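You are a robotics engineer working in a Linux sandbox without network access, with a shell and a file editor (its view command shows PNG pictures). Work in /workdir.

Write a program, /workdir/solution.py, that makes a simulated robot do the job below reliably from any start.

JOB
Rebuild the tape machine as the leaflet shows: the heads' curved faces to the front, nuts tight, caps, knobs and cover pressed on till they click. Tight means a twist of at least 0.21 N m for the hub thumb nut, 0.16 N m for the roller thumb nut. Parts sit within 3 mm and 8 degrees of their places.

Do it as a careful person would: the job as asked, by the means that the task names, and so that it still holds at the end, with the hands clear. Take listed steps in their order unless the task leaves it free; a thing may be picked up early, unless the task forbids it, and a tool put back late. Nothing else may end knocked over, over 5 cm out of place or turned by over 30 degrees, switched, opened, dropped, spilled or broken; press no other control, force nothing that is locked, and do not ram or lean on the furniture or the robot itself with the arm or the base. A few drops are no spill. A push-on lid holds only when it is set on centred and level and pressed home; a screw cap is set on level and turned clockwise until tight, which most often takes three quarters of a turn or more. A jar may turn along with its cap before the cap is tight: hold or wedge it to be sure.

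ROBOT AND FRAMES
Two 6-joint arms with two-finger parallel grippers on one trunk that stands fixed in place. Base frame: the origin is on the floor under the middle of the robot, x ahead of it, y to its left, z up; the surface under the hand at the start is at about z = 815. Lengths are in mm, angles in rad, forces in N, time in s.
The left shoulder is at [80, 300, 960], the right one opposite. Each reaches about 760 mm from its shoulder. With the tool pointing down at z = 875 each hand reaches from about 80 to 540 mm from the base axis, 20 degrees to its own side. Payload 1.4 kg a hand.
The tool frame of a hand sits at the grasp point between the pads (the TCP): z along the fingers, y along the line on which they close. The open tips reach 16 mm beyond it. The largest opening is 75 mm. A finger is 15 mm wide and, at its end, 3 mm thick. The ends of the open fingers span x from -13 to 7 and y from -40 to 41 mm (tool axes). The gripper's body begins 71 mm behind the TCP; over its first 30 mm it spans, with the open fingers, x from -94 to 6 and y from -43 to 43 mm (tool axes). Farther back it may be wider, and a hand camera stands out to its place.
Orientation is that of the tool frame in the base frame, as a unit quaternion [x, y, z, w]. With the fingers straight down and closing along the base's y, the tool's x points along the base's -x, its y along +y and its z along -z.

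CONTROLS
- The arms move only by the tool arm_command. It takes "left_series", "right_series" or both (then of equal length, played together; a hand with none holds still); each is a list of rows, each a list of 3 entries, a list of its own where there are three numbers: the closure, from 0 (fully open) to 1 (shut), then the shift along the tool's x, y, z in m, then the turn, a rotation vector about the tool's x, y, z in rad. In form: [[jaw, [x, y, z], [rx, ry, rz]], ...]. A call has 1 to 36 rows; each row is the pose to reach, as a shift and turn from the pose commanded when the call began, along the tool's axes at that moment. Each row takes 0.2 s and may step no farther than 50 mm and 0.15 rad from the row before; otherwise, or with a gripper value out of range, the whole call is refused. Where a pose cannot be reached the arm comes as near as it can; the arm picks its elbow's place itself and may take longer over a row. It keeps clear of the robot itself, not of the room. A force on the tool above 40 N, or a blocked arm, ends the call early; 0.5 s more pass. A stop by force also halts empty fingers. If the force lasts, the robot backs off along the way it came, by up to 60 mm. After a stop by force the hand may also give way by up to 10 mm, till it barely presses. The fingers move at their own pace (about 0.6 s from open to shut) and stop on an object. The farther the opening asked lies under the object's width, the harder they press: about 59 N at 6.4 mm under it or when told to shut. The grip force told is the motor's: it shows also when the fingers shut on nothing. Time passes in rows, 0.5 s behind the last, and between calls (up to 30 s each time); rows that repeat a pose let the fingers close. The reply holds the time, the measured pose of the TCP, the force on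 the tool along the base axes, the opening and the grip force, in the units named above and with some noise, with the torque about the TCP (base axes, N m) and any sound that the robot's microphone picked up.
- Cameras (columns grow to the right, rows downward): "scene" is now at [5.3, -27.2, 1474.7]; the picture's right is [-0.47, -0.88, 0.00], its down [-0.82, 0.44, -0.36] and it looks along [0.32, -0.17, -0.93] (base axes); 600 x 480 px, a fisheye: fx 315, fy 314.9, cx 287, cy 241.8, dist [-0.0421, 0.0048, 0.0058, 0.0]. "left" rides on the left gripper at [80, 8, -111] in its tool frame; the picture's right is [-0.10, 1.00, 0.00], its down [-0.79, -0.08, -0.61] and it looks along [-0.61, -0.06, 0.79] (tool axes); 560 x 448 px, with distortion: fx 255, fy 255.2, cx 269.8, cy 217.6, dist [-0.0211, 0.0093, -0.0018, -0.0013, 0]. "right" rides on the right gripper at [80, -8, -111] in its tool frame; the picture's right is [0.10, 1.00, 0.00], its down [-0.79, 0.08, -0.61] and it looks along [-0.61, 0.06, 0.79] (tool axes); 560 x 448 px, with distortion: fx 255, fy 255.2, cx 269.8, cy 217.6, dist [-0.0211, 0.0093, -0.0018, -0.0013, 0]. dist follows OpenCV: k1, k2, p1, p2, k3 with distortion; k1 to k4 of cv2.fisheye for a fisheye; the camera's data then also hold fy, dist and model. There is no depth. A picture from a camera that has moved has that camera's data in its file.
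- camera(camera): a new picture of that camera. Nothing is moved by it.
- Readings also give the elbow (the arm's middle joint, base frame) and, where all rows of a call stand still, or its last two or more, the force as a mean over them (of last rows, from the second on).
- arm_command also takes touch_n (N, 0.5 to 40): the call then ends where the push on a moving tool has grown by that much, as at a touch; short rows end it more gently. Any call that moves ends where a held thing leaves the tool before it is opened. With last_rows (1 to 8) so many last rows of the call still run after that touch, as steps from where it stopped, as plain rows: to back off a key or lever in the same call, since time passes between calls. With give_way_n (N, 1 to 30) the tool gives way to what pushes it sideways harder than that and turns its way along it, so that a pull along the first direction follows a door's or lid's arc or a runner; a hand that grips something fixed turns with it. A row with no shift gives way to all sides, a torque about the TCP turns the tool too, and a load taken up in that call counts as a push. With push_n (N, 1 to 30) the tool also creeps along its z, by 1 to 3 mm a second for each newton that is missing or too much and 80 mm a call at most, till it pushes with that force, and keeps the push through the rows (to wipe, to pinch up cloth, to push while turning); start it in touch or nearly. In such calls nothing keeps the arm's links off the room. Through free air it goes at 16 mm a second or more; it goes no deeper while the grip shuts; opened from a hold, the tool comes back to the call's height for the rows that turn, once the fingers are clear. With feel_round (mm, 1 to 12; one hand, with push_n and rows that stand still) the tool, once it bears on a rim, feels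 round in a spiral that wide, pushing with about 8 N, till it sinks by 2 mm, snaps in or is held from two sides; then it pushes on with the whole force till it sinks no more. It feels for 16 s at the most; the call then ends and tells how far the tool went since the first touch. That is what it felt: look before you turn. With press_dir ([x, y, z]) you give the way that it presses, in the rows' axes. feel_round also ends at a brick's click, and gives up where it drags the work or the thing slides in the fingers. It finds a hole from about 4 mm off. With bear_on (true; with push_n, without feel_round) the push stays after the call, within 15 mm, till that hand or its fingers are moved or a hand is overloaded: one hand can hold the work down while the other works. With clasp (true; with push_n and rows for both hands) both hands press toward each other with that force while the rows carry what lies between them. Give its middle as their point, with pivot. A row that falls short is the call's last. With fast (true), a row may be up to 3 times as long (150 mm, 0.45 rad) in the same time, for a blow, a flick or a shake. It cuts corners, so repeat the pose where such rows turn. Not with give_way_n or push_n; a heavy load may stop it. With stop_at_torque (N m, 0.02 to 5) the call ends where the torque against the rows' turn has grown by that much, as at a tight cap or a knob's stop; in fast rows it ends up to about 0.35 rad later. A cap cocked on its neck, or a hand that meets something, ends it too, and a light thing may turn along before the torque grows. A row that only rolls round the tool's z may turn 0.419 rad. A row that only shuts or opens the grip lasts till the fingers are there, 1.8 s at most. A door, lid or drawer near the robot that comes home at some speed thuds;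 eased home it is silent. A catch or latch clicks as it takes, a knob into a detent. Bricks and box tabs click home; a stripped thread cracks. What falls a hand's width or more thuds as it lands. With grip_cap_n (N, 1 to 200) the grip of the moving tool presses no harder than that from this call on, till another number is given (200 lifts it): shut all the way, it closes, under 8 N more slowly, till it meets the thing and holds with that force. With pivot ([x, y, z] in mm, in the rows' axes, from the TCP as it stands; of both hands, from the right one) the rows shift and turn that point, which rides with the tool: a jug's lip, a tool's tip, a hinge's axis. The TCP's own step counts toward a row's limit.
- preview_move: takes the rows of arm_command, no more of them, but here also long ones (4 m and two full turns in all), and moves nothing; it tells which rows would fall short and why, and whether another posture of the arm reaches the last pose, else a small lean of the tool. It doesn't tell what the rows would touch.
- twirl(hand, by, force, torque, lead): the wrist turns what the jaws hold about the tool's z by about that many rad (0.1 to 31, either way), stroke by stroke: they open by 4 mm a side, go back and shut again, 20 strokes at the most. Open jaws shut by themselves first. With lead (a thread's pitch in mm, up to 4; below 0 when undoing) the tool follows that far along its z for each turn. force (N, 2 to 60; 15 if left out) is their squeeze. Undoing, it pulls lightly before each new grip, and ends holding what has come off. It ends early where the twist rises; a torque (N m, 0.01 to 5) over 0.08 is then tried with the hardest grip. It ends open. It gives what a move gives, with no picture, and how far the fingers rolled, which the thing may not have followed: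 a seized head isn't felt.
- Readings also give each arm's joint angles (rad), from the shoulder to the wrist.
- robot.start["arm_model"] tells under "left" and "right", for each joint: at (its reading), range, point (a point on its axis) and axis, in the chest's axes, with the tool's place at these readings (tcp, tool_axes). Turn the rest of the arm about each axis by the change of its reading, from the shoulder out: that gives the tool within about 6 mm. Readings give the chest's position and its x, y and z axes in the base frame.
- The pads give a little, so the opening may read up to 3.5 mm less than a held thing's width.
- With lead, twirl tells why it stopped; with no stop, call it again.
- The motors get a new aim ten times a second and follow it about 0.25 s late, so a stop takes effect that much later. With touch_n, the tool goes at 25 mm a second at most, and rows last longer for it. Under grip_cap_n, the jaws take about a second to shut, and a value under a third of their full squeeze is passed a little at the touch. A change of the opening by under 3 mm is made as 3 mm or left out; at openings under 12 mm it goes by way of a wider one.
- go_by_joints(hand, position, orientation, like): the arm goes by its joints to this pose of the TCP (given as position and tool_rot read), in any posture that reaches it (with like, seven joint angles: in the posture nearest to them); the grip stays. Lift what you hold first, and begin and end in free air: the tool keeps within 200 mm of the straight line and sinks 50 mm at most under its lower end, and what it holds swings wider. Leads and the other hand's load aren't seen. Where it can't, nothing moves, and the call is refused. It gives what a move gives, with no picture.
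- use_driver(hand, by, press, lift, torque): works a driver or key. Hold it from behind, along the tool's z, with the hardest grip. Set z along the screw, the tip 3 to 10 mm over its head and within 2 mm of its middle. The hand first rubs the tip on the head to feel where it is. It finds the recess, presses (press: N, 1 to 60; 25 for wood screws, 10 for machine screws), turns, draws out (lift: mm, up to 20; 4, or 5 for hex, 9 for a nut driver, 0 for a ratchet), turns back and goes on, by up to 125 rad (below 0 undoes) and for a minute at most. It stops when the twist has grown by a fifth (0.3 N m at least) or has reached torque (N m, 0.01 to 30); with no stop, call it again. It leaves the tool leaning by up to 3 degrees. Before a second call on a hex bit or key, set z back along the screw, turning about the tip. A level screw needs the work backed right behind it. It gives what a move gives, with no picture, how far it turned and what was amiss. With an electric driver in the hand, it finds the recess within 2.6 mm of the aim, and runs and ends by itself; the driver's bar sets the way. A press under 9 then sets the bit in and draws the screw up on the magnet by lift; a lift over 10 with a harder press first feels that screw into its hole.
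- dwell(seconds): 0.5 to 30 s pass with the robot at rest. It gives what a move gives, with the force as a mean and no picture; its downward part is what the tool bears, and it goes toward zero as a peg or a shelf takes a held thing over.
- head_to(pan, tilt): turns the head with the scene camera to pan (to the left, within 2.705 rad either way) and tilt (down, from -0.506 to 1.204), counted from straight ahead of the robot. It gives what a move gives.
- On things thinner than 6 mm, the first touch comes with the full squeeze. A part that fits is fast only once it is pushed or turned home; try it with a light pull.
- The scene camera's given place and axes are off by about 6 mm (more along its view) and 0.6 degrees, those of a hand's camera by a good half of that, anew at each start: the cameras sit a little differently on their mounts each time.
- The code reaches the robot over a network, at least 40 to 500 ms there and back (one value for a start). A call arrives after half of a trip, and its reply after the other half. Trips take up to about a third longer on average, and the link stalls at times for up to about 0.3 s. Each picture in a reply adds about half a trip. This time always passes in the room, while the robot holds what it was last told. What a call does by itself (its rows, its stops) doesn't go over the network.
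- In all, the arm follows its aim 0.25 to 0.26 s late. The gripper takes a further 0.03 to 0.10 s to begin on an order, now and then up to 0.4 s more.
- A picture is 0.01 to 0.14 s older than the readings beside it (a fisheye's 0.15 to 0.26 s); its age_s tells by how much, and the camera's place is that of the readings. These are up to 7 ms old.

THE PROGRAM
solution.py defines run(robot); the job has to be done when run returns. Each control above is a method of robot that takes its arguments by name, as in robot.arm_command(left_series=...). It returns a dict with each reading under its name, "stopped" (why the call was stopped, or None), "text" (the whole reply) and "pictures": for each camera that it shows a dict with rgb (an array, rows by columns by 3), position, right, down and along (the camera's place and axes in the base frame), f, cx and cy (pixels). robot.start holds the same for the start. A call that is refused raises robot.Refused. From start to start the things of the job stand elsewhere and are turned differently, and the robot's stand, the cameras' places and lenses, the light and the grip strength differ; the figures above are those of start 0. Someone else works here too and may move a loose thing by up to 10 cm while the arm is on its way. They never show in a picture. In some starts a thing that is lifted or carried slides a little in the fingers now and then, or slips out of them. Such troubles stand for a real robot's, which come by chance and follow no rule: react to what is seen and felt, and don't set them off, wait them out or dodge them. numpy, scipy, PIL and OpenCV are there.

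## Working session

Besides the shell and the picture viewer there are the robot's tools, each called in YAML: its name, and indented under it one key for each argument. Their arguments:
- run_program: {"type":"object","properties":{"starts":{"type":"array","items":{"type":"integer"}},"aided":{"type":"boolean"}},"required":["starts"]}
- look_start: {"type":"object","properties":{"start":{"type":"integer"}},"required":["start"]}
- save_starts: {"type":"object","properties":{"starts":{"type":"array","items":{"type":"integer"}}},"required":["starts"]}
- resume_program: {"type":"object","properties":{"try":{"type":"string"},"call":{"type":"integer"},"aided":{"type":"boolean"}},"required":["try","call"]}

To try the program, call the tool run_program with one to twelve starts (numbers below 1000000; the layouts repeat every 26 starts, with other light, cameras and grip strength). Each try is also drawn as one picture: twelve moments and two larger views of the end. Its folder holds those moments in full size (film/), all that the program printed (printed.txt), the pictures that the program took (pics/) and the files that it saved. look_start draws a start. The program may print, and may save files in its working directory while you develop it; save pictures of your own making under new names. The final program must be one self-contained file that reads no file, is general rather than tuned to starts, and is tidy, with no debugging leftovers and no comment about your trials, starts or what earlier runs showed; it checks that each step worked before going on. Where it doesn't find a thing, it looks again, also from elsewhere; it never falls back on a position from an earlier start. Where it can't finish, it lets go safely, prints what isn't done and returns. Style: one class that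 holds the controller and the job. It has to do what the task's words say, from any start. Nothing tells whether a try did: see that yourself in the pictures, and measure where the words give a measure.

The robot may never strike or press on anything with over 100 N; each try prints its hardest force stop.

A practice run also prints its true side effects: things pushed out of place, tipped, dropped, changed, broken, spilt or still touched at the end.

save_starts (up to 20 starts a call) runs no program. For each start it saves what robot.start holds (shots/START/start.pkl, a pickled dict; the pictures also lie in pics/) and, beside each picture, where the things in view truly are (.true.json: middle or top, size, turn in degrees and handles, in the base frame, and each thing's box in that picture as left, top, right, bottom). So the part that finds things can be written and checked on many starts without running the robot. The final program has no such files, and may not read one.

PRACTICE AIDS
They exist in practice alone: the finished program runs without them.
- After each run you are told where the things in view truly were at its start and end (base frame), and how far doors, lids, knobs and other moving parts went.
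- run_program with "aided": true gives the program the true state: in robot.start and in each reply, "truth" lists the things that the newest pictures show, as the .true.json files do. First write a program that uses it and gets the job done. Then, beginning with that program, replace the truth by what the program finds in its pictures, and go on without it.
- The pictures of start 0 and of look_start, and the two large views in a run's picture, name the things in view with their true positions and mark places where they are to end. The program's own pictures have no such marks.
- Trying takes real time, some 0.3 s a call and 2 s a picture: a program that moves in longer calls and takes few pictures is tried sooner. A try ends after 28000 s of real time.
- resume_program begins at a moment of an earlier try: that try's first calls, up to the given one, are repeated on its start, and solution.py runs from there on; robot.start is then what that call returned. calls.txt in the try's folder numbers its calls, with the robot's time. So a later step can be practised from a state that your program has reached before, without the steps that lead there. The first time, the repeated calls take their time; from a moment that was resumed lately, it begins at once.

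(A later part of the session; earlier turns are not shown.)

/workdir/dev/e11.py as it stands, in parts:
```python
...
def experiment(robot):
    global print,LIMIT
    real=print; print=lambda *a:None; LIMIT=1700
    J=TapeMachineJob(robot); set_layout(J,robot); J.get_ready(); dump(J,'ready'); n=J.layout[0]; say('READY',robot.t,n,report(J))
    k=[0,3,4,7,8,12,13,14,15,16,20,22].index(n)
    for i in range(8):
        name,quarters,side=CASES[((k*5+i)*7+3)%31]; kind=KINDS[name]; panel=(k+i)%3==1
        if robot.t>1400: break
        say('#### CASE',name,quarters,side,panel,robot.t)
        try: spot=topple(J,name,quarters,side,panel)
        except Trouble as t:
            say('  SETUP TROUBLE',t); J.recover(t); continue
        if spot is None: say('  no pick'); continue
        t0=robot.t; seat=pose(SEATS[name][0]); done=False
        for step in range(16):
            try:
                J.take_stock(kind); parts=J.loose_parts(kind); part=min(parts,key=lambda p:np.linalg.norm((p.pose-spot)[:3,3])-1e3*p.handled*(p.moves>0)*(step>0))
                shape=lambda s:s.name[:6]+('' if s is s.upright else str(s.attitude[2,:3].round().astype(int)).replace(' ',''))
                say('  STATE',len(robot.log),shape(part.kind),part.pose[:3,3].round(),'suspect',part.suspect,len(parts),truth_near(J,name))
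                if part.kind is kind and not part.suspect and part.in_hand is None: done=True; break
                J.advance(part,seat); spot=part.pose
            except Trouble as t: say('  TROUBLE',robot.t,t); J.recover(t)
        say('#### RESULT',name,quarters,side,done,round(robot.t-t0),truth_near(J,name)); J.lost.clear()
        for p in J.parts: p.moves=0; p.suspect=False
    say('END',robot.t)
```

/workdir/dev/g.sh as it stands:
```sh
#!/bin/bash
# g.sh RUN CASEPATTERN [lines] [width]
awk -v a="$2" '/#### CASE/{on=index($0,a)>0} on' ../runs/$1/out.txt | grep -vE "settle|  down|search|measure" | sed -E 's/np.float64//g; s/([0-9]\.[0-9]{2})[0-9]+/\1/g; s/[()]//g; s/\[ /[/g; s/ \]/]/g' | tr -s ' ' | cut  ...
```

run_program:
  starts: [0,3,4,7,8,12,13,14,15,16,20,22]
  aided: true

```text
start 0: the program ran to its end; ended at 1083 s after 371 calls; force stops 0; side effects: none; picture: runs/030_start0/film.png
truly, at the start (base frame, mm): reel table middle [605.0, 68.0, 747.0], turned -28.0 degrees; hub adaptor middle [612.0, -172.0, 753.0], turned 7.0 degrees; guide roller middle [621.0, 226.0, 750.0], turned 146.0 degrees; reel table middle [520.0, -666.0, 747.0], turned 110.0 degrees; guide roller middle [508.0, -557.0, 750.0], turned 87.0 degrees; erase head middle [471.0, 115.0, 751.0], turned -110.0 degrees; record head middle [407.0, 95.0, 751.0], turned -17.0 degrees; playback head middle [255.0, -28.0, 751.0], turned 125.0 degrees; capstan sleeve middle [319.0, 255.0, 752.0], turned 105.0 degrees; hub thumb nut middle [418.0, 0.0, 748.0], turned -101.0 degrees; roller cap middle [520.0, 131.0, 747.0], turned -78.0 degrees; level knob middle [468.0, 68.0, 750.0], turned -52.0 degrees; hub thumb nut middle [460.0, -453.0, 748.0],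 turned -87.0 degrees; roller cap middle [409.0, -516.0, 747.0], turned -104.0 degrees; level knob middle [307.0, -665.0, 750.0], turned -102.0 degrees; head cover middle [284.0, -527.0, 757.0], turned -61.0 degrees
truly, at the end (base frame, mm): reel table middle [605.0, 68.0, 747.0], turned -28.0 degrees; guide roller middle [621.0, 226.0, 750.0], turned 146.0 degrees; reel table middle [520.0, -666.0, 747.0], turned 110.0 degrees; guide roller middle [387.0, 32.0, 750.0], turned -58.0 degrees; erase head middle [350.0, 33.0, 751.0], turned 105.0 degrees; record head middle [407.0, 95.0, 751.0], turned -17.0 degrees; playback head middle [255.0, -28.0, 751.0], turned 125.0 degrees; capstan sleeve middle [319.0, 255.0, 752.0], turned 105.0 degrees; pinch roller middle [590.0, -508.0, 750.0], turned 29.0 degrees; hub thumb nut middle [308.0, 109.0, 748.0], turned 86.0 degrees; roller cap middle [306.0, 51.0, 747.0], turned 174.0 degrees; level knob middle [468.0, 68.0, 750.0], turned -52.0 degrees; level knob middle [307.0, -665.0, 750.0], turned -102.0 degrees; head cover middle [284.0, -527.0, 757.0], turned -61.0 degrees; roller thumb nut middle [259.0, -423.0, 748.0], turned -116.0 degrees
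truly, parts that move: tape machine deck record key slides from 0 (shut) to 2 (open) mm: -0 at the start, -0 to -0 on the way, -0 at the end

start 3: the program ran to its end; ended at 1064 s after 342 calls; force stops 0; side effects: none; picture: runs/030_start3/film.png
truly, at the start (base frame, mm): reel table middle [501.0, 514.0, 747.0], turned 3.0 degrees; hub adaptor middle [662.0, 263.0, 753.0], turned 119.0 degrees; guide roller middle [618.0, 490.0, 750.0], turned -142.0 degrees; reel table middle [703.0, -210.0, 747.0], turned -161.0 degrees; hub adaptor middle [455.0, -236.0, 753.0], turned -22.0 degrees; guide roller middle [381.0, -121.0, 750.0], turned 100.0 degrees; erase head middle [358.0, 209.0, 751.0], turned -57.0 degrees; record head middle [378.0, 150.0, 751.0], turned 162.0 degrees; playback head middle [420.0, 251.0, 751.0], turned -92.0 degrees; pinch roller middle [378.0, -17.0, 750.0], turned 10.0 degrees; hub thumb nut middle [497.0, 326.0, 748.0], turned -59.0 degrees; roller cap middle [553.0, 303.0, 747.0], turned 7.0 degrees; level knob middle [457.0, 391.0, 750.0], turned -93.0 degrees; hub thumb nut middle [629.0, -269.0, 748.0], turned -65.0 degrees; roller cap middle [619.0, -451.0, 747.0], turned -90.0 degrees; level knob middle [563.0, -277.0, 750.0], turned -76.0 degrees
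truly, at the end (base frame, mm): reel table middle [403.0, 320.0, 747.0], turned 103.0 degrees; hub adaptor middle [662.0, 263.0, 753.0], turned 119.0 degrees; reel table middle [703.0, -210.0, 747.0], turned -161.0 degrees; hub adaptor middle [455.0, -236.0, 753.0], turned -22.0 degrees; guide roller middle [381.0, -121.0, 750.0], turned 100.0 degrees; erase head middle [425.0, 14.0, 826.0], turned -45.0 degrees; record head middle [378.0, 150.0, 751.0], turned 162.0 degrees; playback head middle [433.0, 62.0, 826.0], turned -150.0 degrees; capstan sleeve middle [553.0, 390.0, 752.0], turned -72.0 degrees; pinch roller middle [378.0, -17.0, 750.0], turned 10.0 degrees; hub thumb nut middle [478.0, 122.0, 823.0], turned -133.0 degrees; roller cap middle [553.0, 303.0, 747.0], turned 7.0 degrees; level knob middle [422.0, 183.0, 825.0], turned -125.0 degrees; hub thumb nut middle [629.0, -269.0, 748.0], turned -65.0 degrees; level knob middle [563.0, -277.0, 750.0], turned -76.0 degrees; head cover middle [373.0, -310.0, 757.0], turned -92.0 degrees

start 4: the program ran to its end; ended at 1111 s after 360 calls; force stops 0; side effects: none; picture: runs/030_start4/film.png
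truly, at the start (base frame, mm): hub adaptor middle [618.0, 500.0, 753.0], turned 119.0 degrees; guide roller middle [314.0, 125.0, 750.0], turned -7.0 degrees; reel table middle [583.0, -178.0, 747.0], turned -176.0 degrees; hub adaptor middle [509.0, -289.0, 753.0], turned 66.0 degrees; guide roller middle [300.0, -32.0, 750.0], turned 100.0 degrees; erase head middle [435.0, 377.0, 751.0], turned -74.0 degrees; record head middle [309.0, 350.0, 751.0], turned -115.0 degrees; playback head middle [413.0, 324.0, 751.0], turned -112.0 degrees; capstan sleeve middle [597.0, 340.0, 752.0], turned 1.0 degrees; pinch roller middle [638.0, -286.0, 750.0], turned -150.0 degrees; hub thumb nut middle [535.0, 347.0, 748.0], turned 39.0 degrees; roller cap middle [355.0, 400.0, 747.0], turned -22.0 degrees; level knob middle [375.0, 444.0, 750.0], turned -69.0 degrees; hub thumb nut middle [385.0, -145.0, 748.0], turned -121.0 degrees; roller cap middle [390.0, -347.0, 747.0], turned 151.0 degrees; level knob middle [439.0, -378.0, 750.0], turned -80.0 degrees
truly, at the end (base frame, mm): reel table middle [722.0, 329.0, 747.0], turned -82.0 degrees; hub adaptor middle [618.0, 500.0, 753.0], turned 119.0 degrees; guide roller middle [314.0, 125.0, 750.0], turned -7.0 degrees; reel table middle [484.0, -78.0, 822.0], turned 95.0 degrees; hub adaptor middle [509.0, -289.0, 753.0], turned 66.0 degrees; guide roller middle [300.0, -32.0, 750.0], turned 100.0 degrees; erase head middle [435.0, 377.0, 751.0], turned -74.0 degrees; record head middle [372.0, 94.0, 826.0], turned -30.0 degrees; playback head middle [375.0, 242.0, 826.0], turned -150.0 degrees; pinch roller middle [415.0, -289.0, 750.0], turned -132.0 degrees; hub thumb nut middle [535.0, 347.0, 748.0], turned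 39.0 degrees; roller cap middle [355.0, 400.0, 747.0], turned -22.0 degrees; level knob middle [375.0, 444.0, 750.0], turned -68.0 degrees; hub thumb nut middle [385.0, -145.0, 748.0], turned -121.0 degrees; head cover middle [344.0, -261.0, 757.0], turned -92.0 degrees; roller thumb nut middle [384.0, -70.0, 823.0], turned 135.0 degrees

start 7: the program ran to its end; ended at 1460 s after 531 calls; force stops 0; side effects: none; picture: runs/030_start7/film.png
truly, at the start (base frame, mm): reel table middle [413.0, 434.0, 747.0], turned -91.0 degrees; hub adaptor middle [345.0, 336.0, 753.0], turned 177.0 degrees; guide roller middle [532.0, 297.0, 750.0], turned -1.0 degrees; reel table middle [668.0, -305.0, 747.0], turned -50.0 degrees; hub adaptor middle [672.0, -218.0, 753.0], turned 98.0 degrees; guide roller middle [326.0, -65.0, 750.0], turned 94.0 degrees; erase head middle [435.0, 286.0, 751.0], turned -165.0 degrees; record head middle [379.0, 274.0, 751.0], turned -56.0 degrees; playback head middle [302.0, 107.0, 751.0], turned -121.0 degrees; capstan sleeve middle [554.0, 449.0, 752.0], turned -89.0 degrees; pinch roller middle [475.0, -543.0, 750.0], turned -11.0 degrees; hub thumb nut middle [568.0, 246.0, 748.0], turned -162.0 degrees; roller cap middle [616.0, 352.0, 747.0], turned -83.0 degrees; level knob middle [503.0, 250.0, 750.0], turned -67.0 degrees; hub thumb nut middle [419.0, -255.0, 748.0], turned -68.0 degrees; roller cap middle [342.0, -489.0, 747.0], turned -128.0 degrees
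truly, at the end (base frame, mm): hub adaptor middle [414.0, 73.0, 828.0], turned 127.0 degrees; reel table middle [668.0, -305.0, 747.0], turned -50.0 degrees; hub adaptor middle [672.0, -218.0, 753.0], turned 98.0 degrees; guide roller middle [326.0, -65.0, 750.0], turned 94.0 degrees; record head middle [374.0, 2.0, 826.0], turned -136.0 degrees; playback head middle [383.0, -168.0, 826.0], turned -60.0 degrees; pinch roller middle [372.0, -308.0, 750.0], turned -15.0 degrees; level knob middle [473.0, 100.0, 825.0], turned 21.0 degrees; hub thumb nut middle [419.0, -255.0, 748.0], turned -68.0 degrees; roller cap middle [354.0, -367.0, 747.0], turned -122.0 degrees; level knob middle [413.0, -349.0, 750.0], turned -108.0 degrees; head cover middle [475.0, -307.0, 757.0], turned 0.0 degrees; roller thumb nut middle [529.0, -360.0, 748.0], turned -12.0 degrees; leaflet middle [793.0, 75.0, 873.0], turned -80.0 degrees

start 8: the program ran to its end; ended at 1290 s after 487 calls; force stops 0; side effects: none; picture: runs/030_start8/film.png
truly, at the start (base frame, mm): reel table middle [309.0, 92.0, 747.0], turned 175.0 degrees; hub adaptor middle [591.0, 278.0, 753.0], turned 30.0 degrees; guide roller middle [681.0, 339.0, 750.0], turned -161.0 degrees; reel table middle [637.0, -298.0, 747.0], turned 12.0 degrees; hub adaptor middle [567.0, -398.0, 753.0], turned -90.0 degrees; guide roller middle [319.0, -51.0, 750.0], turned -74.0 degrees; erase head middle [421.0, 329.0, 751.0], turned 130.0 degrees; record head middle [330.0, 306.0, 751.0], turned -109.0 degrees; playback head middle [403.0, 270.0, 751.0], turned -115.0 degrees; capstan sleeve middle [598.0, 346.0, 752.0], turned -44.0 degrees; pinch roller middle [345.0, -393.0, 750.0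], turned -45.0 degrees; hub thumb nut middle [488.0, 338.0, 748.0], turned -112.0 degrees; roller cap middle [596.0, 442.0, 747.0], turned -66.0 degrees; level knob middle [345.0, 409.0, 750.0], turned 150.0 degrees; hub thumb nut middle [473.0, -202.0, 748.0], turned -65.0 degrees; roller cap middle [452.0, -313.0, 747.0], turned 160.0 degrees
truly, at the end (base frame, mm): reel table middle [309.0, 92.0, 747.0], turned 175.0 degrees; hub adaptor middle [591.0, 278.0, 753.0], turned 30.0 degrees; reel table middle [637.0, -298.0, 747.0], turned 12.0 degrees; hub adaptor middle [412.0, -297.0, 753.0], turned -180.0 degrees; guide roller middle [319.0, -51.0, 750.0], turned -74.0 degrees; erase head middle [425.0, 122.0, 826.0], turned 15.0 degrees; record head middle [384.0, 181.0, 826.0], turned -150.0 degrees; playback head middle [403.0, 270.0, 751.0], turned -115.0 degrees; capstan sleeve middle [373.0, 13.0, 827.0], turned -128.0 degrees; pinch roller middle [345.0, -393.0, 750.0], turned -45.0 degrees; hub thumb nut middle [488.0, 338.0, 748.0], turned -112.0 degrees; roller cap middle [454.0, 380.0, 747.0], turned 120.0 degrees; level knob middle [345.0, 409.0, 750.0], turned 150.0 degrees; hub thumb nut middle [473.0, -202.0, 748.0], turned -65.0 degrees; level knob middle [538.0, -310.0, 750.0], turned -73.0 degrees; head cover middle [481.0, -130.0, 834.0], turned -75.0 degrees

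start 12: the program ran to its end; ended at 1454 s after 497 calls; force stops 0; side effects: none; picture: runs/030_start12/film.png
truly, at the start (base frame, mm): reel table middle [493.0, 375.0, 747.0], turned 57.0 degrees; hub adaptor middle [649.0, 175.0, 753.0], turned -111.0 degrees; guide roller middle [629.0, -32.0, 750.0], turned -158.0 degrees; reel table middle [621.0, -342.0, 747.0], turned 124.0 degrees; hub adaptor middle [280.0, -529.0, 753.0], turned -133.0 degrees; guide roller middle [638.0, -131.0, 750.0], turned 64.0 degrees; erase head middle [355.0, 247.0, 751.0], turned -8.0 degrees; record head middle [294.0, 196.0, 751.0], turned -146.0 degrees; playback head middle [391.0, 181.0, 751.0], turned -129.0 degrees; capstan sleeve middle [497.0, 175.0, 752.0], turned -121.0 degrees; pinch roller middle [263.0, -261.0, 750.0], turned 117.0 degrees; hub thumb nut middle [566.0, 143.0, 748.0], turned -102.0 degrees; roller cap middle [355.0, 334.0, 747.0], turned -33.0 degrees; level knob middle [488.0, 256.0, 750.0], turned -88.0 degrees; hub thumb nut middle [529.0, -336.0, 748.0], turned -5.0 degrees; roller cap middle [385.0, -479.0, 747.0], turned -136.0 degrees
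truly, at the end (base frame, mm): hub adaptor middle [436.0, 71.0, 828.0], turned -180.0 degrees; reel table middle [621.0, -342.0, 747.0], turned 124.0 degrees; hub adaptor middle [280.0, -529.0, 753.0], turned -133.0 degrees; guide roller middle [638.0, -131.0, 750.0], turned 64.0 degrees; erase head middle [333.0, 82.0, 826.0], turned -30.0 degrees; record head middle [294.0, 196.0, 751.0], turned -146.0 degrees; playback head middle [396.0, 21.0, 826.0], turned -46.0 degrees; capstan sleeve middle [497.0, 175.0, 752.0], turned -121.0 degrees; pinch roller middle [263.0, -261.0, 750.0], turned 117.0 degrees; hub thumb nut middle [566.0, 143.0, 748.0], turned -102.0 degrees; roller cap middle [356.0, 334.0, 747.0], turned -34.0 degrees; hub thumb nut middle [323.0, -149.0, 823.0], turned 113.0 degrees; roller cap middle [384.0, -478.0, 747.0], turned -135.0 degrees; level knob middle [428.0, -360.0, 750.0], turned -75.0 degrees; head cover middle [322.0, -48.0, 832.0], turned 75.0 degrees; roller thumb nut middle [423.0, -209.0, 823.0], turned -23.0 degrees

start 13: the program ran to its end; ended at 1420 s after 509 calls; force stops 0; side effects: none; picture: runs/030_start13/film.png
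truly, at the start (base frame, mm): reel table middle [724.0, 388.0, 747.0], turned 163.0 degrees; hub adaptor middle [271.0, 533.0, 753.0], turned -53.0 degrees; guide roller middle [249.0, 211.0, 750.0], turned 110.0 degrees; reel table middle [628.0, -258.0, 747.0], turned -72.0 degrees; hub adaptor middle [495.0, -254.0, 753.0], turned 9.0 degrees; guide roller middle [574.0, -186.0, 750.0], turned 71.0 degrees; erase head middle [249.0, 331.0, 751.0], turned -104.0 degrees; record head middle [356.0, 445.0, 751.0], turned -127.0 degrees; playback head middle [326.0, 362.0, 751.0], turned -143.0 degrees; capstan sleeve middle [270.0, 422.0, 752.0], turned 77.0 degrees; pinch roller middle [282.0, 50.0, 750.0], turned -105.0 degrees; hub thumb nut middle [433.0, 404.0, 748.0], turned -109.0 degrees; roller cap middle [480.0, 531.0, 747.0], turned -82.0 degrees; level knob middle [429.0, 497.0, 750.0], turned -100.0 degrees; hub thumb nut middle [480.0, -181.0, 748.0], turned -77.0 degrees; roller cap middle [364.0, -220.0, 747.0], turned -31.0 degrees
truly, at the end (base frame, mm): reel table middle [724.0, 388.0, 747.0], turned 163.0 degrees; guide roller middle [249.0, 211.0, 750.0], turned 110.0 degrees; reel table middle [628.0, -258.0, 747.0], turned -72.0 degrees; hub adaptor middle [495.0, -254.0, 753.0], turned 9.0 degrees; guide roller middle [279.0, -281.0, 750.0], turned 35.0 degrees; erase head middle [324.0, 293.0, 826.0], turned 60.0 degrees; record head middle [374.0, 223.0, 826.0], turned 59.0 degrees; playback head middle [325.0, 134.0, 826.0], turned 15.0 degrees; capstan sleeve middle [270.0, 422.0, 752.0], turned 77.0 degrees; pinch roller middle [282.0, 50.0, 750.0], turned -105.0 degrees; hub thumb nut middle [324.0, 72.0, 823.0], turned 171.0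 degrees; roller cap middle [324.0, 402.0, 747.0], turned -174.0 degrees; hub thumb nut middle [480.0, -181.0, 748.0], turned -77.0 degrees; roller cap middle [364.0, -220.0, 747.0], turned -31.0 degrees; level knob middle [328.0, -268.0, 750.0], turned -78.0 degrees; head cover middle [301.0, -168.0, 757.0], turned -85.0 degrees

start 14: the program ran to its end; ended at 1547 s after 517 calls; force stops 0; side effects: none; picture: runs/030_start14/film.png
truly, at the start (base frame, mm): reel table middle [701.0, 257.0, 747.0], turned 85.0 degrees; hub adaptor middle [401.0, 534.0, 753.0], turned -30.0 degrees; guide roller middle [382.0, 372.0, 750.0], turned 127.0 degrees; reel table middle [650.0, -159.0, 747.0], turned -112.0 degrees; hub adaptor middle [476.0, -487.0, 753.0], turned 9.0 degrees; guide roller middle [598.0, -334.0, 750.0], turned -125.0 degrees; erase head middle [457.0, 385.0, 751.0], turned -72.0 degrees; record head middle [302.0, 265.0, 751.0], turned -78.0 degrees; playback head middle [435.0, 300.0, 751.0], turned -73.0 degrees; capstan sleeve middle [391.0, 300.0, 752.0], turned 21.0 degrees; pinch roller middle [313.0, -4.0, 750.0], turned -124.0 degrees; roller cap middle [610.0, 449.0, 747.0], turned -121.0 degrees; level knob middle [423.0, 463.0, 750.0], turned -55.0 degrees; hub thumb nut middle [538.0, -240.0, 748.0], turned -110.0 degrees; roller cap middle [465.0, -229.0, 747.0], turned -37.0 degrees; level knob middle [316.0, -317.0, 750.0], turned -12.0 degrees
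truly, at the end (base frame, mm): reel table middle [701.0, 257.0, 747.0], turned 85.0 degrees; hub adaptor middle [400.0, 585.0, 753.0], turned -28.0 degrees; guide roller middle [378.0, 368.0, 750.0], turned 125.0 degrees; reel table middle [650.0, -159.0, 747.0], turned -112.0 degrees; hub adaptor middle [476.0, -487.0, 753.0], turned 9.0 degrees; guide roller middle [598.0, -334.0, 750.0], turned -125.0 degrees; erase head middle [353.0, 321.0, 751.0], turned -90.0 degrees; record head middle [374.0, 14.0, 826.0], turned -135.0 degrees; playback head middle [507.0, 279.0, 751.0], turned -125.0 degrees; capstan sleeve middle [391.0, 300.0, 752.0], turned 21.0 degrees; pinch roller middle [313.0, -4.0, 750.0], turned -124.0 degrees; hub thumb nut middle [537.0, 302.0, 748.0], turned -104.0 degrees; roller cap middle [619.0, 454.0, 747.0], turned -124.0 degrees; level knob middle [452.0, 362.0, 750.0], turned 171.0 degrees; hub thumb nut middle [538.0, -240.0, 748.0], turned -110.0 degrees; level knob middle [316.0, -317.0, 750.0], turned -12.0 degrees

start 15: the program ran to its end; ended at 1309 s after 496 calls; force stops 0; side effects: tm table is still touched; picture: runs/030_start15/film.png
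truly, at the start (base frame, mm): reel table middle [597.0, 113.0, 747.0], turned -162.0 degrees; hub adaptor middle [362.0, 515.0, 753.0], turned -156.0 degrees; guide roller middle [297.0, 415.0, 750.0], turned -66.0 degrees; reel table middle [614.0, -218.0, 747.0], turned 154.0 degrees; hub adaptor middle [473.0, -475.0, 753.0], turned -14.0 degrees; guide roller middle [516.0, -273.0, 750.0], turned 100.0 degrees; erase head middle [359.0, 345.0, 751.0], turned 26.0 degrees; record head middle [294.0, 296.0, 751.0], turned -57.0 degrees; playback head middle [261.0, 152.0, 751.0], turned -169.0 degrees; pinch roller middle [280.0, -68.0, 750.0], turned -24.0 degrees; hub thumb nut middle [524.0, 299.0, 748.0], turned -116.0 degrees; roller cap middle [505.0, 364.0, 747.0], turned -62.0 degrees; level knob middle [470.0, 284.0, 750.0], turned 88.0 degrees; hub thumb nut middle [418.0, -222.0, 748.0], turned -124.0 degrees; roller cap middle [349.0, -419.0, 747.0], turned -61.0 degrees; level knob middle [260.0, -362.0, 750.0], turned -64.0 degrees
truly, at the end (base frame, mm): reel table middle [597.0, 113.0, 747.0], turned -162.0 degrees; hub adaptor middle [362.0, 515.0, 753.0], turned -156.0 degrees; guide roller middle [297.0, 415.0, 750.0], turned -66.0 degrees; reel table middle [80.0, -567.0, 979.0], turned -105.0 degrees; hub adaptor middle [473.0, -475.0, 753.0], turned -14.0 degrees; guide roller middle [516.0, -273.0, 750.0], turned 100.0 degrees; erase head middle [322.0, 43.0, 826.0], turned 166.0 degrees; record head middle [294.0, 296.0, 751.0], turned -57.0 degrees; playback head middle [261.0, 152.0, 751.0], turned -169.0 degrees; capstan sleeve middle [515.0, 252.0, 752.0], turned -27.0 degrees; pinch roller middle [364.0, 302.0, 750.0], turned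 -166.0 degrees; hub thumb nut middle [524.0, 299.0, 748.0], turned -116.0 degrees; roller cap middle [505.0, 364.0, 747.0], turned -62.0 degrees; level knob middle [424.0, 302.0, 750.0], turned 106.0 degrees; hub thumb nut middle [418.0, -222.0, 748.0], turned -124.0 degrees; roller cap middle [349.0, -419.0, 747.0], turned -61.0 degrees

start 16: the program ran to its end; ended at 517 s after 187 calls; force stops 0; side effects: tm cover is still touched; picture: runs/030_start16/film.png
truly, at the start (base frame, mm): reel table middle [727.0, 194.0, 747.0], turned 107.0 degrees; hub adaptor middle [644.0, 387.0, 753.0], turned -50.0 degrees; guide roller middle [544.0, 228.0, 750.0], turned 36.0 degrees; reel table middle [665.0, -542.0, 747.0], turned 11.0 degrees; hub adaptor middle [381.0, -253.0, 753.0], turned -173.0 degrees; guide roller middle [345.0, -406.0, 750.0], turned -53.0 degrees; erase head middle [407.0, 195.0, 751.0], turned -59.0 degrees; record head middle [377.0, 120.0, 751.0], turned -61.0 degrees; playback head middle [464.0, 125.0, 751.0], turned -48.0 degrees; capstan sleeve middle [489.0, 356.0, 752.0], turned -12.0 degrees; pinch roller middle [389.0, -547.0, 750.0], turned 160.0 degrees; hub thumb nut middle [584.0, 164.0, 748.0], turned -91.0 degrees; roller cap middle [430.0, 289.0, 747.0], turned -66.0 degrees; level knob middle [410.0, 243.0, 750.0], turned 4.0 degrees; roller cap middle [570.0, -455.0, 747.0], turned -81.0 degrees; level knob middle [462.0, -563.0, 750.0], turned -69.0 degrees
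truly, at the end (base frame, mm): reel table middle [727.0, 194.0, 747.0], turned 107.0 degrees; hub adaptor middle [644.0, 387.0, 753.0], turned -50.0 degrees; guide roller middle [545.0, 227.0, 750.0], turned 36.0 degrees; hub adaptor middle [381.0, -253.0, 753.0], turned -173.0 degrees; erase head middle [407.0, 195.0, 751.0], turned -59.0 degrees; record head middle [424.0, 42.0, 826.0], turned -151.0 degrees; playback head middle [464.0, 125.0, 751.0], turned -48.0 degrees; capstan sleeve middle [489.0, 356.0, 752.0], turned -12.0 degrees; pinch roller middle [423.0, -190.0, 825.0], turned 60.0 degrees; hub thumb nut middle [584.0, 164.0, 748.0], turned -91.0 degrees; roller cap middle [430.0, 289.0, 747.0], turned -66.0 degrees; level knob middle [403.0, 270.0, 750.0], turned 18.0 degrees; head cover middle [523.0, -11.0, 871.0], turned -150.0 degrees; leaflet middle [830.0, -83.0, 873.0], turned -81.0 degrees

start 20: the program ran to its end; ended at 1499 s after 554 calls; force stops 1, the hardest at 47 N; side effects: none; picture: runs/030_start20/film.png
truly, at the start (base frame, mm): reel table middle [449.0, 352.0, 747.0], turned -121.0 degrees; hub adaptor middle [250.0, 394.0, 753.0], turned -87.0 degrees; reel table middle [572.0, -385.0, 747.0], turned 176.0 degrees; hub adaptor middle [219.0, -436.0, 753.0], turned 94.0 degrees; guide roller middle [557.0, -206.0, 750.0], turned -67.0 degrees; erase head middle [263.0, 292.0, 751.0], turned -111.0 degrees; record head middle [294.0, 188.0, 751.0], turned -116.0 degrees; playback head middle [232.0, 210.0, 751.0], turned -169.0 degrees; capstan sleeve middle [388.0, 457.0, 752.0], turned -116.0 degrees; pinch roller middle [396.0, -506.0, 750.0], turned 152.0 degrees; hub thumb nut middle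 [313.0, 273.0, 748.0], turned -102.0 degrees; roller cap middle [373.0, 390.0, 747.0], turned -84.0 degrees; level knob middle [410.0, 283.0, 750.0], turned 15.0 degrees; hub thumb nut middle [495.0, -275.0, 748.0], turned -128.0 degrees; roller cap middle [496.0, -437.0, 747.0], turned -88.0 degrees; level knob middle [403.0, -298.0, 750.0], turned -93.0 degrees
truly, at the end (base frame, mm):

start 22: the program ran to its end; ended at 1341 s after 558 calls; force stops 1, the hardest at 50 N; side effects: none; picture: runs/030_start22/film.png
truly, at the start (base frame, mm): reel table middle [546.0, 498.0, 747.0], turned -174.0 degrees; hub adaptor middle [643.0, 337.0, 753.0], turned -148.0 degrees; guide roller middle [272.0, 483.0, 750.0], turned 43.0 degrees; reel table middle [646.0, -220.0, 747.0], turned -82.0 degrees; hub adaptor middle [509.0, -206.0, 753.0], turned -82.0 degrees; guide roller middle [376.0, -382.0, 750.0], turned -112.0 degrees; erase head middle [370.0, 384.0, 751.0], turned 72.0 degrees; record head middle [286.0, 310.0, 751.0], turned -67.0 degrees; playback head middle [337.0, 315.0, 751.0], turned -99.0 degrees; capstan sleeve middle [246.0, 244.0, 752.0], turned 95.0 degrees; pinch roller middle [608.0, -74.0, 750.0], turned 30.0 degrees; hub thumb nut middle [564.0, 303.0, 748.0], turned -99.0 degrees; roller cap middle [430.0, 504.0, 747.0], turned -125.0 degrees; level knob middle [336.0, 450.0, 750.0], turned -123.0 degrees; hub thumb nut middle [450.0, -183.0, 748.0], turned -89.0 degrees; roller cap middle [304.0, -248.0, 747.0], turned -119.0 degrees
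truly, at the end (base frame, mm): hub adaptor middle [643.0, 337.0, 753.0], turned -148.0 degrees; guide roller middle [272.0, 483.0, 750.0], turned 43.0 degrees; reel table middle [646.0, -220.0, 747.0], turned -82.0 degrees; hub adaptor middle [332.0, -68.0, 828.0], turned -51.0 degrees; guide roller middle [376.0, -382.0, 750.0], turned -112.0 degrees; erase head middle [323.0, 242.0, 826.0], turned -14.0 degrees; record head middle [286.0, 310.0, 751.0], turned -67.0 degrees; playback head middle [337.0, 315.0, 751.0], turned -99.0 degrees; capstan sleeve middle [254.0, 274.0, 752.0], turned 96.0 degrees; pinch roller middle [608.0, -74.0, 750.0], turned 30.0 degrees; hub thumb nut middle [564.0, 303.0, 748.0], turned -99.0 degrees; roller cap middle [432.0, 507.0, 747.0], turned -124.0 degrees; level knob middle [336.0, 450.0, 750.0], turned -123.0 degrees; hub thumb nut middle [333.0, 12.0, 823.0], turned -144.0 degrees; roller cap middle [304.0, -248.0, 747.0], turned -119.0 degrees; level knob middle [262.0, -340.0, 750.0], turned -60.0 degrees
```

```bash
cd /workdir/dev; cp -r src src_030; for n in 0 3 4 7 8 12 13 14 15 16 20 22; do echo "-- $n"; grep -E "RESULT|SETUP|Traceback|TIME UP|no pick" ../runs/030_start$n/out.txt | sed -E 's/#### RESULT //; s/[(),]//g' | cut -c1-100; done
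```

```text
-- 0
  SETUP TROUBLE no spot
  no pick
guide roller 1 None True 177 [197 454 -65 146.0 0 -37 260 -65 -58.0 0]
roller cap 2 None True 139 [-118 279 -68 174.0 0]
erase head 1 0 True 365 [-74 261 -64 105.0 0]
  SETUP TROUBLE the fingers did not come down round the record head
  no pick
hub thumb nut 1 None True 102 [-116 337 -67 86.0 0]
-- 3
  no pick
  SETUP TROUBLE the playback head does not sit well in the fingers
  SETUP TROUBLE no spot
  SETUP TROUBLE there is no room to turn the level knob
erase head 2 None True 218 [-99 -8 11 -45.0 0]
playback head 1 1 True 179 [-91 40 11 -150.0 0]
  SETUP TROUBLE stopped in row 8 right hand: the held thing left the tool; the commanded pose is now
reel table 2 None True 147 [-121 298 -68 103.0 0 179 -232 -68 -161.0 0]
-- 4
playback head 1 1 True 199 [-99 170 11 -150.0 0]
roller thumb nut 1 None True 127 None
  SETUP TROUBLE there is no room to turn the reel table
  no pick
record head 1 3 True 178 [-102 22 11 -30.0 0]
pinch roller 1 None True 107 [-59 -361 -65 -132.0 0]
level knob 1 None True 37 [-99 372 -65 -68.0 0 -9 -415 -65 -178.0 0]
  no pick
-- 7
pinch roller 1 None True 134 [-102 -280 -65 -15.0 0]
level knob 1 None True 40 [-1 128 10 21.0 0 -61 -321 -65 -108.0 0]
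head cover 1 None True 177 [1 -279 -58 0.0 0]
record head 1 0 True 208 [-100 30 11 -136.0 0]
playback head 1 2 True 154 [-91 -140 11 -60.0 0]
roller cap 1 None True 95 [142 380 -68 -83.0 0 -120 -339 -68 -122.0 0]
hub adaptor 2 None True 135 [-60 101 13 127.0 0 198 -190 -62 98.0 0]
-- 8
roller cap 1 None True 112 [-20 358 -68 120.0 0 -22 -335 -68 160.0 0]
  SETUP TROUBLE the hub adaptor does not sit well in the fingers
erase head 1 2 True 182 [-49 100 11 15.0 0]
record head 2 None True 189 [-121 279 -64 -149.0 0]
capstan sleeve 1 None True 95 [-101 -9 12 -128.0 0]
roller thumb nut 2 None True 128 None
head cover 2 None True 0 None
record head 1 1 True 144 [-90 159 11 -150.0 0]
-- 12
roller thumb nut 2 None True 149 None
head cover 2 None True 165 None
  no pick
playback head 1 3 True 184 [-28 99 11 -46.0 0]
hub adaptor 1 None True 208 [12 149 13 -180.0 0 -144 -451 -62 -133.0 0]
hub thumb nut 2 None True 136 [142 221 -67 -102.0 0 -101 -71 8 113.0 0]
erase head 1 3 True 165 [-91 160 11 -30.0 0]
-- 13
hub thumb nut 2 None True 144 [-100 -50 8 171.0 0 56 -303 -67 -77.0 0]
erase head 1 3 True 170 [-100 170 11 -150.0 0]
playback head 1 0 True 170 [-99 12 11 15.0 0]
guide roller 1 None True 35 [-175 89 -65 110.0 0 -145 -403 -65 35.0 0]
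roller cap 2 None True 123 [-100 280 -68 -174.0 0 -60 -342 -68 -31.0 0]
erase head 1 0 True 269 [-100 171 11 60.0 0]
record head 1 2 True 140 [-50 101 11 59.0 0]
-- 14
erase head 1 0 True 191 [-122 299 -64 61.0 0]
record head 1 2 True 202 [-100 -8 11 -135.0 0]
playback head 2 None True 174 [-21 279 -64 -150.0 0]
hub thumb nut 1 None True 112 [61 278 -67 -105.0 0 64 -262 -67 -110.0 0]
level knob 2 None True 130 [-22 340 -65 171.0 0]
erase head 2 None True 167 [-121 299 -64 -90.0 0]
playback head 1 1 True 153 [33 257 -64 -125.0 0]
-- 15
erase head 2 None True 223 [-61 278 -64 -150.0 0]
  no pick
roller thumb nut 1 None True 120 None
reel table 2 None False 155 [173 91 -68 -162.0 0 90 -151 45 -111.0 179]
erase head 1 1 True 162 [-102 21 11 166.0 0]
  no pick
pinch roller 1 None True 119 [-60 280 -65 -166.0 0]
level knob 1 None True 109 [0 280 -65 106.0 0]
-- 16
record head 1 3 True 184 [-100 170 11 -151.0 0]
pinch roller 1 None True 109 [-101 -62 10 60.0 0]
  SETUP TROUBLE no spot
Traceback most recent call last:
-- 20
  no pick
roller cap 1 None True 236 [-1 418 -68 -84.0 0 -21 340 -68 167.0 0]
hub adaptor 2 None True 161 [27 153 13 77.0 0 -155 -408 -62 94.0 0]
erase head 1 2 True 180 [-102 31 11 15.0 0]
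  no pick
capstan sleeve 1 None True 108 [-100 -17 12 -127.0 180]
roller thumb nut 2 None True 145 None
head cover 2 None True 278 None
-- 22
  SETUP TROUBLE the fingers did not come down round the capstan sleeve
roller thumb nut 2 None True 139 None
head cover 2 None False 399 None
  SETUP TROUBLE stopped in row 5 left hand: the force on the tool passed its limit at 50 N the readi
  SETUP TROUBLE the fingers did not come down round the playback head
hub adaptor 1 None True 124 [219 265 -62 -148.0 0 -92 -140 13 -51.0 0]
hub thumb nut 2 None True 118 [140 231 -67 -99.0 0 -91 -60 8 -144.0 0]
erase head 1 3 True 151 [-101 170 11 -14.0 0]
```

```bash
cd /workdir/dev; tail -22 ../runs/030_start16/out.txt | cut -c1-170; echo; ./g.sh 030_start15 'reel table 2' 26 170; echo; ./g.sh 030_start22 'head cover 2' 60 130
```

```text
  touch [ 0.54 -0.16 -0.92] [1.1 1.5 3.4]
    settle [0.34 0.66 4.07]
    settle [-0.98  0.22 -2.4 ]
  swung [0.48 0.48 2.29] [-0.4 -0.6 -0.1] 40.3
  held 187 True [0.1 0.  1.1] [1.1 0.3 0.6 0.1] 96 100 
Traceback (most recent call last):
  File "solution.py", line 2561, in run
    experiment(lg)
    ~~~~~~~~~~^^^^
  File "solution.py", line 2652, in experiment
    try: spot=topple(J,name,quarters,side,panel)
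              ~~~~~~^^^^^^^^^^^^^^^^^^^^^^^^^^^^
  File "solution.py", line 2642, in topple
    return tip_and_leave(J,arm,quarters,panel)
  File "solution.py", line 2622, in tip_and_leave
    if costs.min()==np.inf: raise Trouble('no spot')
       ~~~~~~~~~^^
ValueError: zero-size array to reduction operation minimum which has no identity

REAL 1127 {'arm_command': 268, 'head_to': 11, 'dwell': 7, 'camera': 48} cpu 190 sim 516.9

#### CASE reel table 2 None False 540.3
 grip 54.9 56.0 [-1.81 1.01 -1.41]
== regrip reel table right 558.6 188 1 -0.76 0.88 0.0 [-100. -380. -75.] 2.03
 held 189 False [1.1 -0.2 0.1] [0.4 -1.6 0. -0.4] 91 120 
 touch [0.25 0.01 0.08] [-1.3 -0.1 2.4]
 swung [-1.15 -1.26 -0.6] [3.1 2.7 -0.3] 53.7
 held 195 False [1. -0.4 0.6] [-0.1 -0.3 0. -0.4] 98 161 
 LEFT [-100. -380. -75.] up is [-0. -0. -1.] heading -1.31 200
 STATE 210 reel t[00-1] [-97. -381. -75.] suspect True 2 [173, 91, -68, -162.0, 0, -98, -380, -68, -29.0, 180]
 examine 211 True reel table [0 0 -1] [-98. -379. -75.] -0.0 128 165 T[-0. -1. 0.] 180
 examine 213 True reel table [0 0 -1] [-98. -379. -75.] -0.0 126 169 T[-0. -1. 0.] 180
 examine 215 False reel table [0 0 -1] [-101. -380. -75.] -0.0 137 169 T[3. -0. 0.] 180
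 STATE 216 reel t[00-1] [-101. -380. -75.] suspect False 2 [173, 91, -68, -162.0, 0, -98, -380, -68, -29.0, 180]
== reel table [0 0 -1] 632.7 216 [-101. -380.] True 'right', 0.2, 0.2, 'pitch', 0.0, ''
 grip 54.2 56.0 [1.07 0.58 -0.04]
== regrip reel table right 652.3 222 2.0 -0.0 -0.65 0.0 [ 90. -150. 0.] 3.30
 held 223 True [1.4 -0.1 -1.] [0. 0.3 0. 0.9] 149 169 
 touch [0.18 -0.17 -2.63] [6.2 1.2 2.6]
 swung [-0.33 1.16 0.91] [-1.9 -0.1 0.4] 54.2
 held 229 True [-1.2 -0.3 0.4] [0.1 -0.3 0. 0.] 124 161 
 TROUBLE 668.0 there is no room to turn the reel table
 STATE 234 reel t [-96. -380. -75.] suspect True 2 [173, 91, -68, -162.0, 0, 89, -150, 43, -111.0, 179]
 TROUBLE 673.6 there is no room to turn the reel table
 STATE 238 reel t [-96. -380. -75.] suspect True 2 [173, 91, -68, -162.0, 0, 89, -150, 43, -111.0, 179]
 TROUBLE 678.6 there is no room to turn the reel table
 STATE 242 reel t [-96. -380. -75.] suspect True 2 [173, 91, -68, -162.0, 0, 89, -150, 44, -111.0, 179]

#### CASE head cover 2 None True 277.0
 grip 40.3 41.0 [-1.18 -0.4 0.68]
== regrip head cover left 297.5 122 1 -0.77 0.88 0.0 [-120. 300. -75.] 1.82
 held 124 False [-2.3 0. -1.6] [0.8 -2.3 -0.2 0.1] 94 100 
 touch [-0.49 -3.88 0.66] [-1.8 -1.8 4.6]
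 swung [0.14 -0.31 -0.83] [-0.3 1.6 -0.2] 40.3
 held 130 False [-3.4 0.2 -3.9] [0. -1.6 0.7 0.2] 120 140 
 LEFT [-50. 100. 0.] up is [0. 0. -1.] heading 1.31 135
 panel 0.62 [-46. 83.]
 examine 146 True head cover [0 1 0] [-52. 86. 0.] -0.1 76 200 
 examine 148 True head cover [0 0 -1] [-49. 95. 0.] 2.8 75 98 
 examine 150 True head cover [0 0 -1] [-49. 95. 0.] 2.8 41 192 
 panel 0.58 [-46. 85.]
 examine 192 True head cover [0 0 -1] [-50. 94. 0.] -0.2 126 201 
 examine 194 True head cover [0 0 -1] [-50. 94. 0.] -0.2 40 179 
 examine 196 True head cover [0 0 -1] [-50. 95. 0.] -0.3 150 183 
 STATE 197 head c[00-1] [-50. 95. 0.] suspect False 1 None
== head cover [0 0 -1] 522.8 197 [-50. 95.] True 'left', 0.2, 0.2, 'pitch', -0.1, ''
 grip 40.0 41.0 [0.5 -1.25 1.23]
== regrip head cover left 544.2 207 2.0 -0.11 -0.65 0.0 [20. 300. -75.] 0.95
 held 209 False [3.2 0.5 -2.4] [0.2 -3.7 -0. 0.2] 149 166 
 touch [-0.26 -1.32 0.11] [-2.8 -1.6 2.4]
 swung [1.49 -0.1 0.91] [1.1 1.7 1.1] 40.2
 held 215 False [0.2 0.2 -0.6] [0.1 0.8 0.3 0.4] 123 140 
== regrip head cover left 561.5 216 1.0 0.93 -0.65 0.0 [-120. 300. -75.] 2.16
 held 217 False [-0.1 -0. -0.2] [-0.1 -0.7 -0.1 0.1] 119 140 
 touch [2.52 3.8 1.03] [-0.8 0. 7.7]
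 swung [-1.04 0.35 -0.57] [-0.4 -1.1 0.4] 40.2
 held 223 True [-0.4 0.3 -10.3] [0.3 3.9 -0.9 -0.] 74 100 
== regrip head cover left 577.8 224 -0.0 0.96 0.0 0.0 [20. 360. -75.] 0.84
 held 225 False [0.2 -0.1 -0.1] [0.2 -0.4 -2.4 -0.1] 73 100 
 touch [-0.79 -0.82 -4.77] [-1. 0.3 2.2]
 swung [1.35 2.48 3.07] [7.6 2.9 0.3] 40.3
 held 231 False [-1.8 0.5 1.2] [-0.1 0.6 2. 1.1] 95 100 
 TROUBLE 593.3 the hand reaches no free place for the head cover
 STATE 236 head c [-50. 93. 0.] suspect True 1 None
 TROUBLE 601.6 the hand reaches no free place for the head cover
 STATE 240 head c [-50. 93. 0.] suspect True 1 None
 TROUBLE 610.2 the hand reaches no free place for the head cover
 STATE 244 head c [-50. 93. 0.] suspect True 1 None
 TROUBLE 618.3 the hand reaches no free place for the head cover
 STATE 248 head c [-50. 93. 0.] suspect True 1 None
 TROUBLE 625.9 the hand reaches no free place for the head cover
 STATE 252 head c [-50. 93. 0.] suspect True 1 None
 TROUBLE 633.4 the hand reaches no free place for the head cover
 STATE 256 head c [-50. 93. 0.] suspect True 1 None
 TROUBLE 640.9 the hand reaches no free place for the head cover
 STATE 260 head c [-50. 93. 0.] suspect True 1 None
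 TROUBLE 648.9 the hand reaches no free place for the head cover
 STATE 264 head c [-50. 93. 0.] suspect True 1 None
 TROUBLE 657.7 the hand reaches no free place for the head cover
 STATE 268 head c [-50. 93. 0.] suspect True 1 None
 TROUBLE 665.8 the hand reaches no free place for the head cover
 STATE 272 head c [-50. 93. 0.] suspect True 1 None
 TROUBLE 674.4 the hand reaches no free place for the head cover
 STATE 276 head c [-50. 93. 0.] suspect True 1 None
 TROUBLE 683.5 the hand reaches no free place for the head cover
 STATE 280 head c [-50. 93. 0.] suspect True 1 None
 TROUBLE 692.8 the hand reaches no free place for the head cover
 STATE 284 head c [-50. 93. 0.] suspect True 1 None
```

```bash
cd /workdir/dev; cat > t92.py <<'E'
import re,glob,numpy as np
for f in sorted(glob.glob('../runs/030_start*/out.txt')):
    L=open(f).read().split('\n'); out=[]
    for i,l in enumerate(L):
        if l.startswith('  panel'):
            E=[re.search(r'(\d+) (\d+) (T\[.*)?$',x) for x in L[i+1:i+4] if x.startswith('  examine')]
            nxt=L[i+4].split()[0] if i+4<len(L) else ''
            out.append(f"{l.split()[1][:4]} {L[i+1].split()[3][:5]} "+'/'.join(f'{int(e[1])/max(int(e[2]),1):.2f}'[1:] for e in E)+(' ok' if nxt=='STATE' else ' --'))
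    print(f[-16:-8],'; '.join(out))
E
python3 t92.py; for n in 0 3 4 7 8 12 13 14 15 16 20 22; do grep -E "^  TROUBLE" ../runs/030_start$n/out.txt | cut -d' ' -f5- | cut -c1-70 | sort | uniq -c | sed "s/^/$n/" | tr -s ' '; done; ./g.sh 030_start0 'erase head 1 0' 70 120 | grep -vE "held|touch|swung"
```

```text
0_start0 1.04 erase .88/.10/.10 --; 0.36 erase .40/.17/.38 --; 1.07 erase .88/.79/.80 ok; 1.44 hub .00/.80/.74 ok
_start12 1.41 hub .91/.97/.79 ok
_start13 1.56 erase .98/.91/.89 ok; 0.88 rolle .95/.98/.97 ok
_start14 0.7 erase .84/.89/.89 ok; 1.28 hub .77/.80/.87 ok; 0.57 playb .98/.93/.90 ok
_start15 1.18 rolle .93/.95/.92 ok
_start16 1.33 pinch .72/.68/.73 ok
_start20 1.33 erase .92/.81/.95 ok; 1.46 rolle .76/.79/.70 ok
_start22 0.62 head .38/.77/.21 --; 0.58 head .63/.22/.82 ok; 1.5 hub .89/.80/.86 ok
0_start3 
0_start4 1.32 pinch .83/.68/.80 ok
0_start7 0.95 level .95/.95/.97 ok; 0.9 playb .90/.91/.81 ok
0_start8 0.56 rolle .95/.82/.00 ok; 1.17 recor .92/.89/.91 ok
14 1 stopped in row 12 (left hand): the held thing left the tool; the comma
15 15 there is no room to turn the reel table
20 1 stopped in row 9 (right hand): the force on the tool passed its limit 
22 16 the hand reaches no free place for the head cover
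#### CASE erase head 1 0 True 540.5
 grip 23.2 24.0 [-0.01 -0.7 -0.89]
 LEFT [ 90. -150. 0.] up is [-1. -0. 0.] heading -1.83 214
 panel 1.04 [ 81. -151.]
 examine 225 True erase head [-1 0 0] [ 89. -153. 0.] -0.2 101 115 T[1. -1. -0.] 90
 examine 227 True erase head [-1 0 0] [ 89. -153. 0.] -0.2 11 115 T[-71. -16. -0.] 90
 examine 229 True erase head [-1 0 0] [ 89. -153. 0.] -0.2 11 115 T[-73. -17. -0.] 90
 panel 0.36 [-28. -89.]
 examine 231 True erase head [-1 0 0] [-32. -81. 0.] 2.0 55 139 T[48. -89. -0.] 90
 examine 233 True erase head [-1 0 0] [-32. -81. 0.] 2.0 19 109 T[48. -89. -0.] 90
 examine 235 True erase head [-1 0 0] [-23. -81. 0.] 0.7 53 139 T[39. -89. -0.] 90
 panel 1.07 [ 13. -160.]
 examine 273 True erase head [-1 0 0] [ 16. -170. 0.] 1.1 101 115 T[0. -0. -0.] 90
 examine 275 True erase head [-1 0 0] [ 16. -170. 0.] 1.1 75 95 T[0. -0. -0.] 90
 examine 277 True erase head [-1 0 0] [ 16. -170. 0.] -2.0 92 115 T[0. -0. -0.] 90
 STATE 278 erase [-100] [ 16. -170. 0.] suspect False 1 [16, -170, 11, 155.0, 90]
== erase head [-1 0 0] 818.1 278 [ 16. -170.] True 'right', 0.2, 0.2, 'pitch', -0.1, ''
 grip 23.2 24.0 [0.69 0.19 1.08]
== regrip erase head right 837.2 284 -1.0 -0.1 0.88 0.0 [-40. -360. -75.] 0.80
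== regrip erase head right 853.5 292 0.0 -0.67 0.0 0.0 [-40. -360. -75.] 0.95
 STATE 304 erase [-82. 260. -75.] suspect True 1 [-74, 261, -64, 105.0, 0]
 examine 307 True erase head [0 0 1] [-75. 260. -75.] -2.9 97 107 T[1. 1. -0.] 0
 examine 309 True erase head [0 0 1] [-75. 260. -75.] -2.9 90 115 T[1. 1. -0.] 0
 examine 311 True erase head [0 0 1] [-75. 261. -75.] -2.9 97 115 T[1. 0. -0.] 0
 STATE 312 erase [-75. 261. -75.] suspect False 1 [-74, 261, -64, 105.0, 0]
#### RESULT erase head 1 0 True 365 [-74, 261, -64, 105.0, 0]
```

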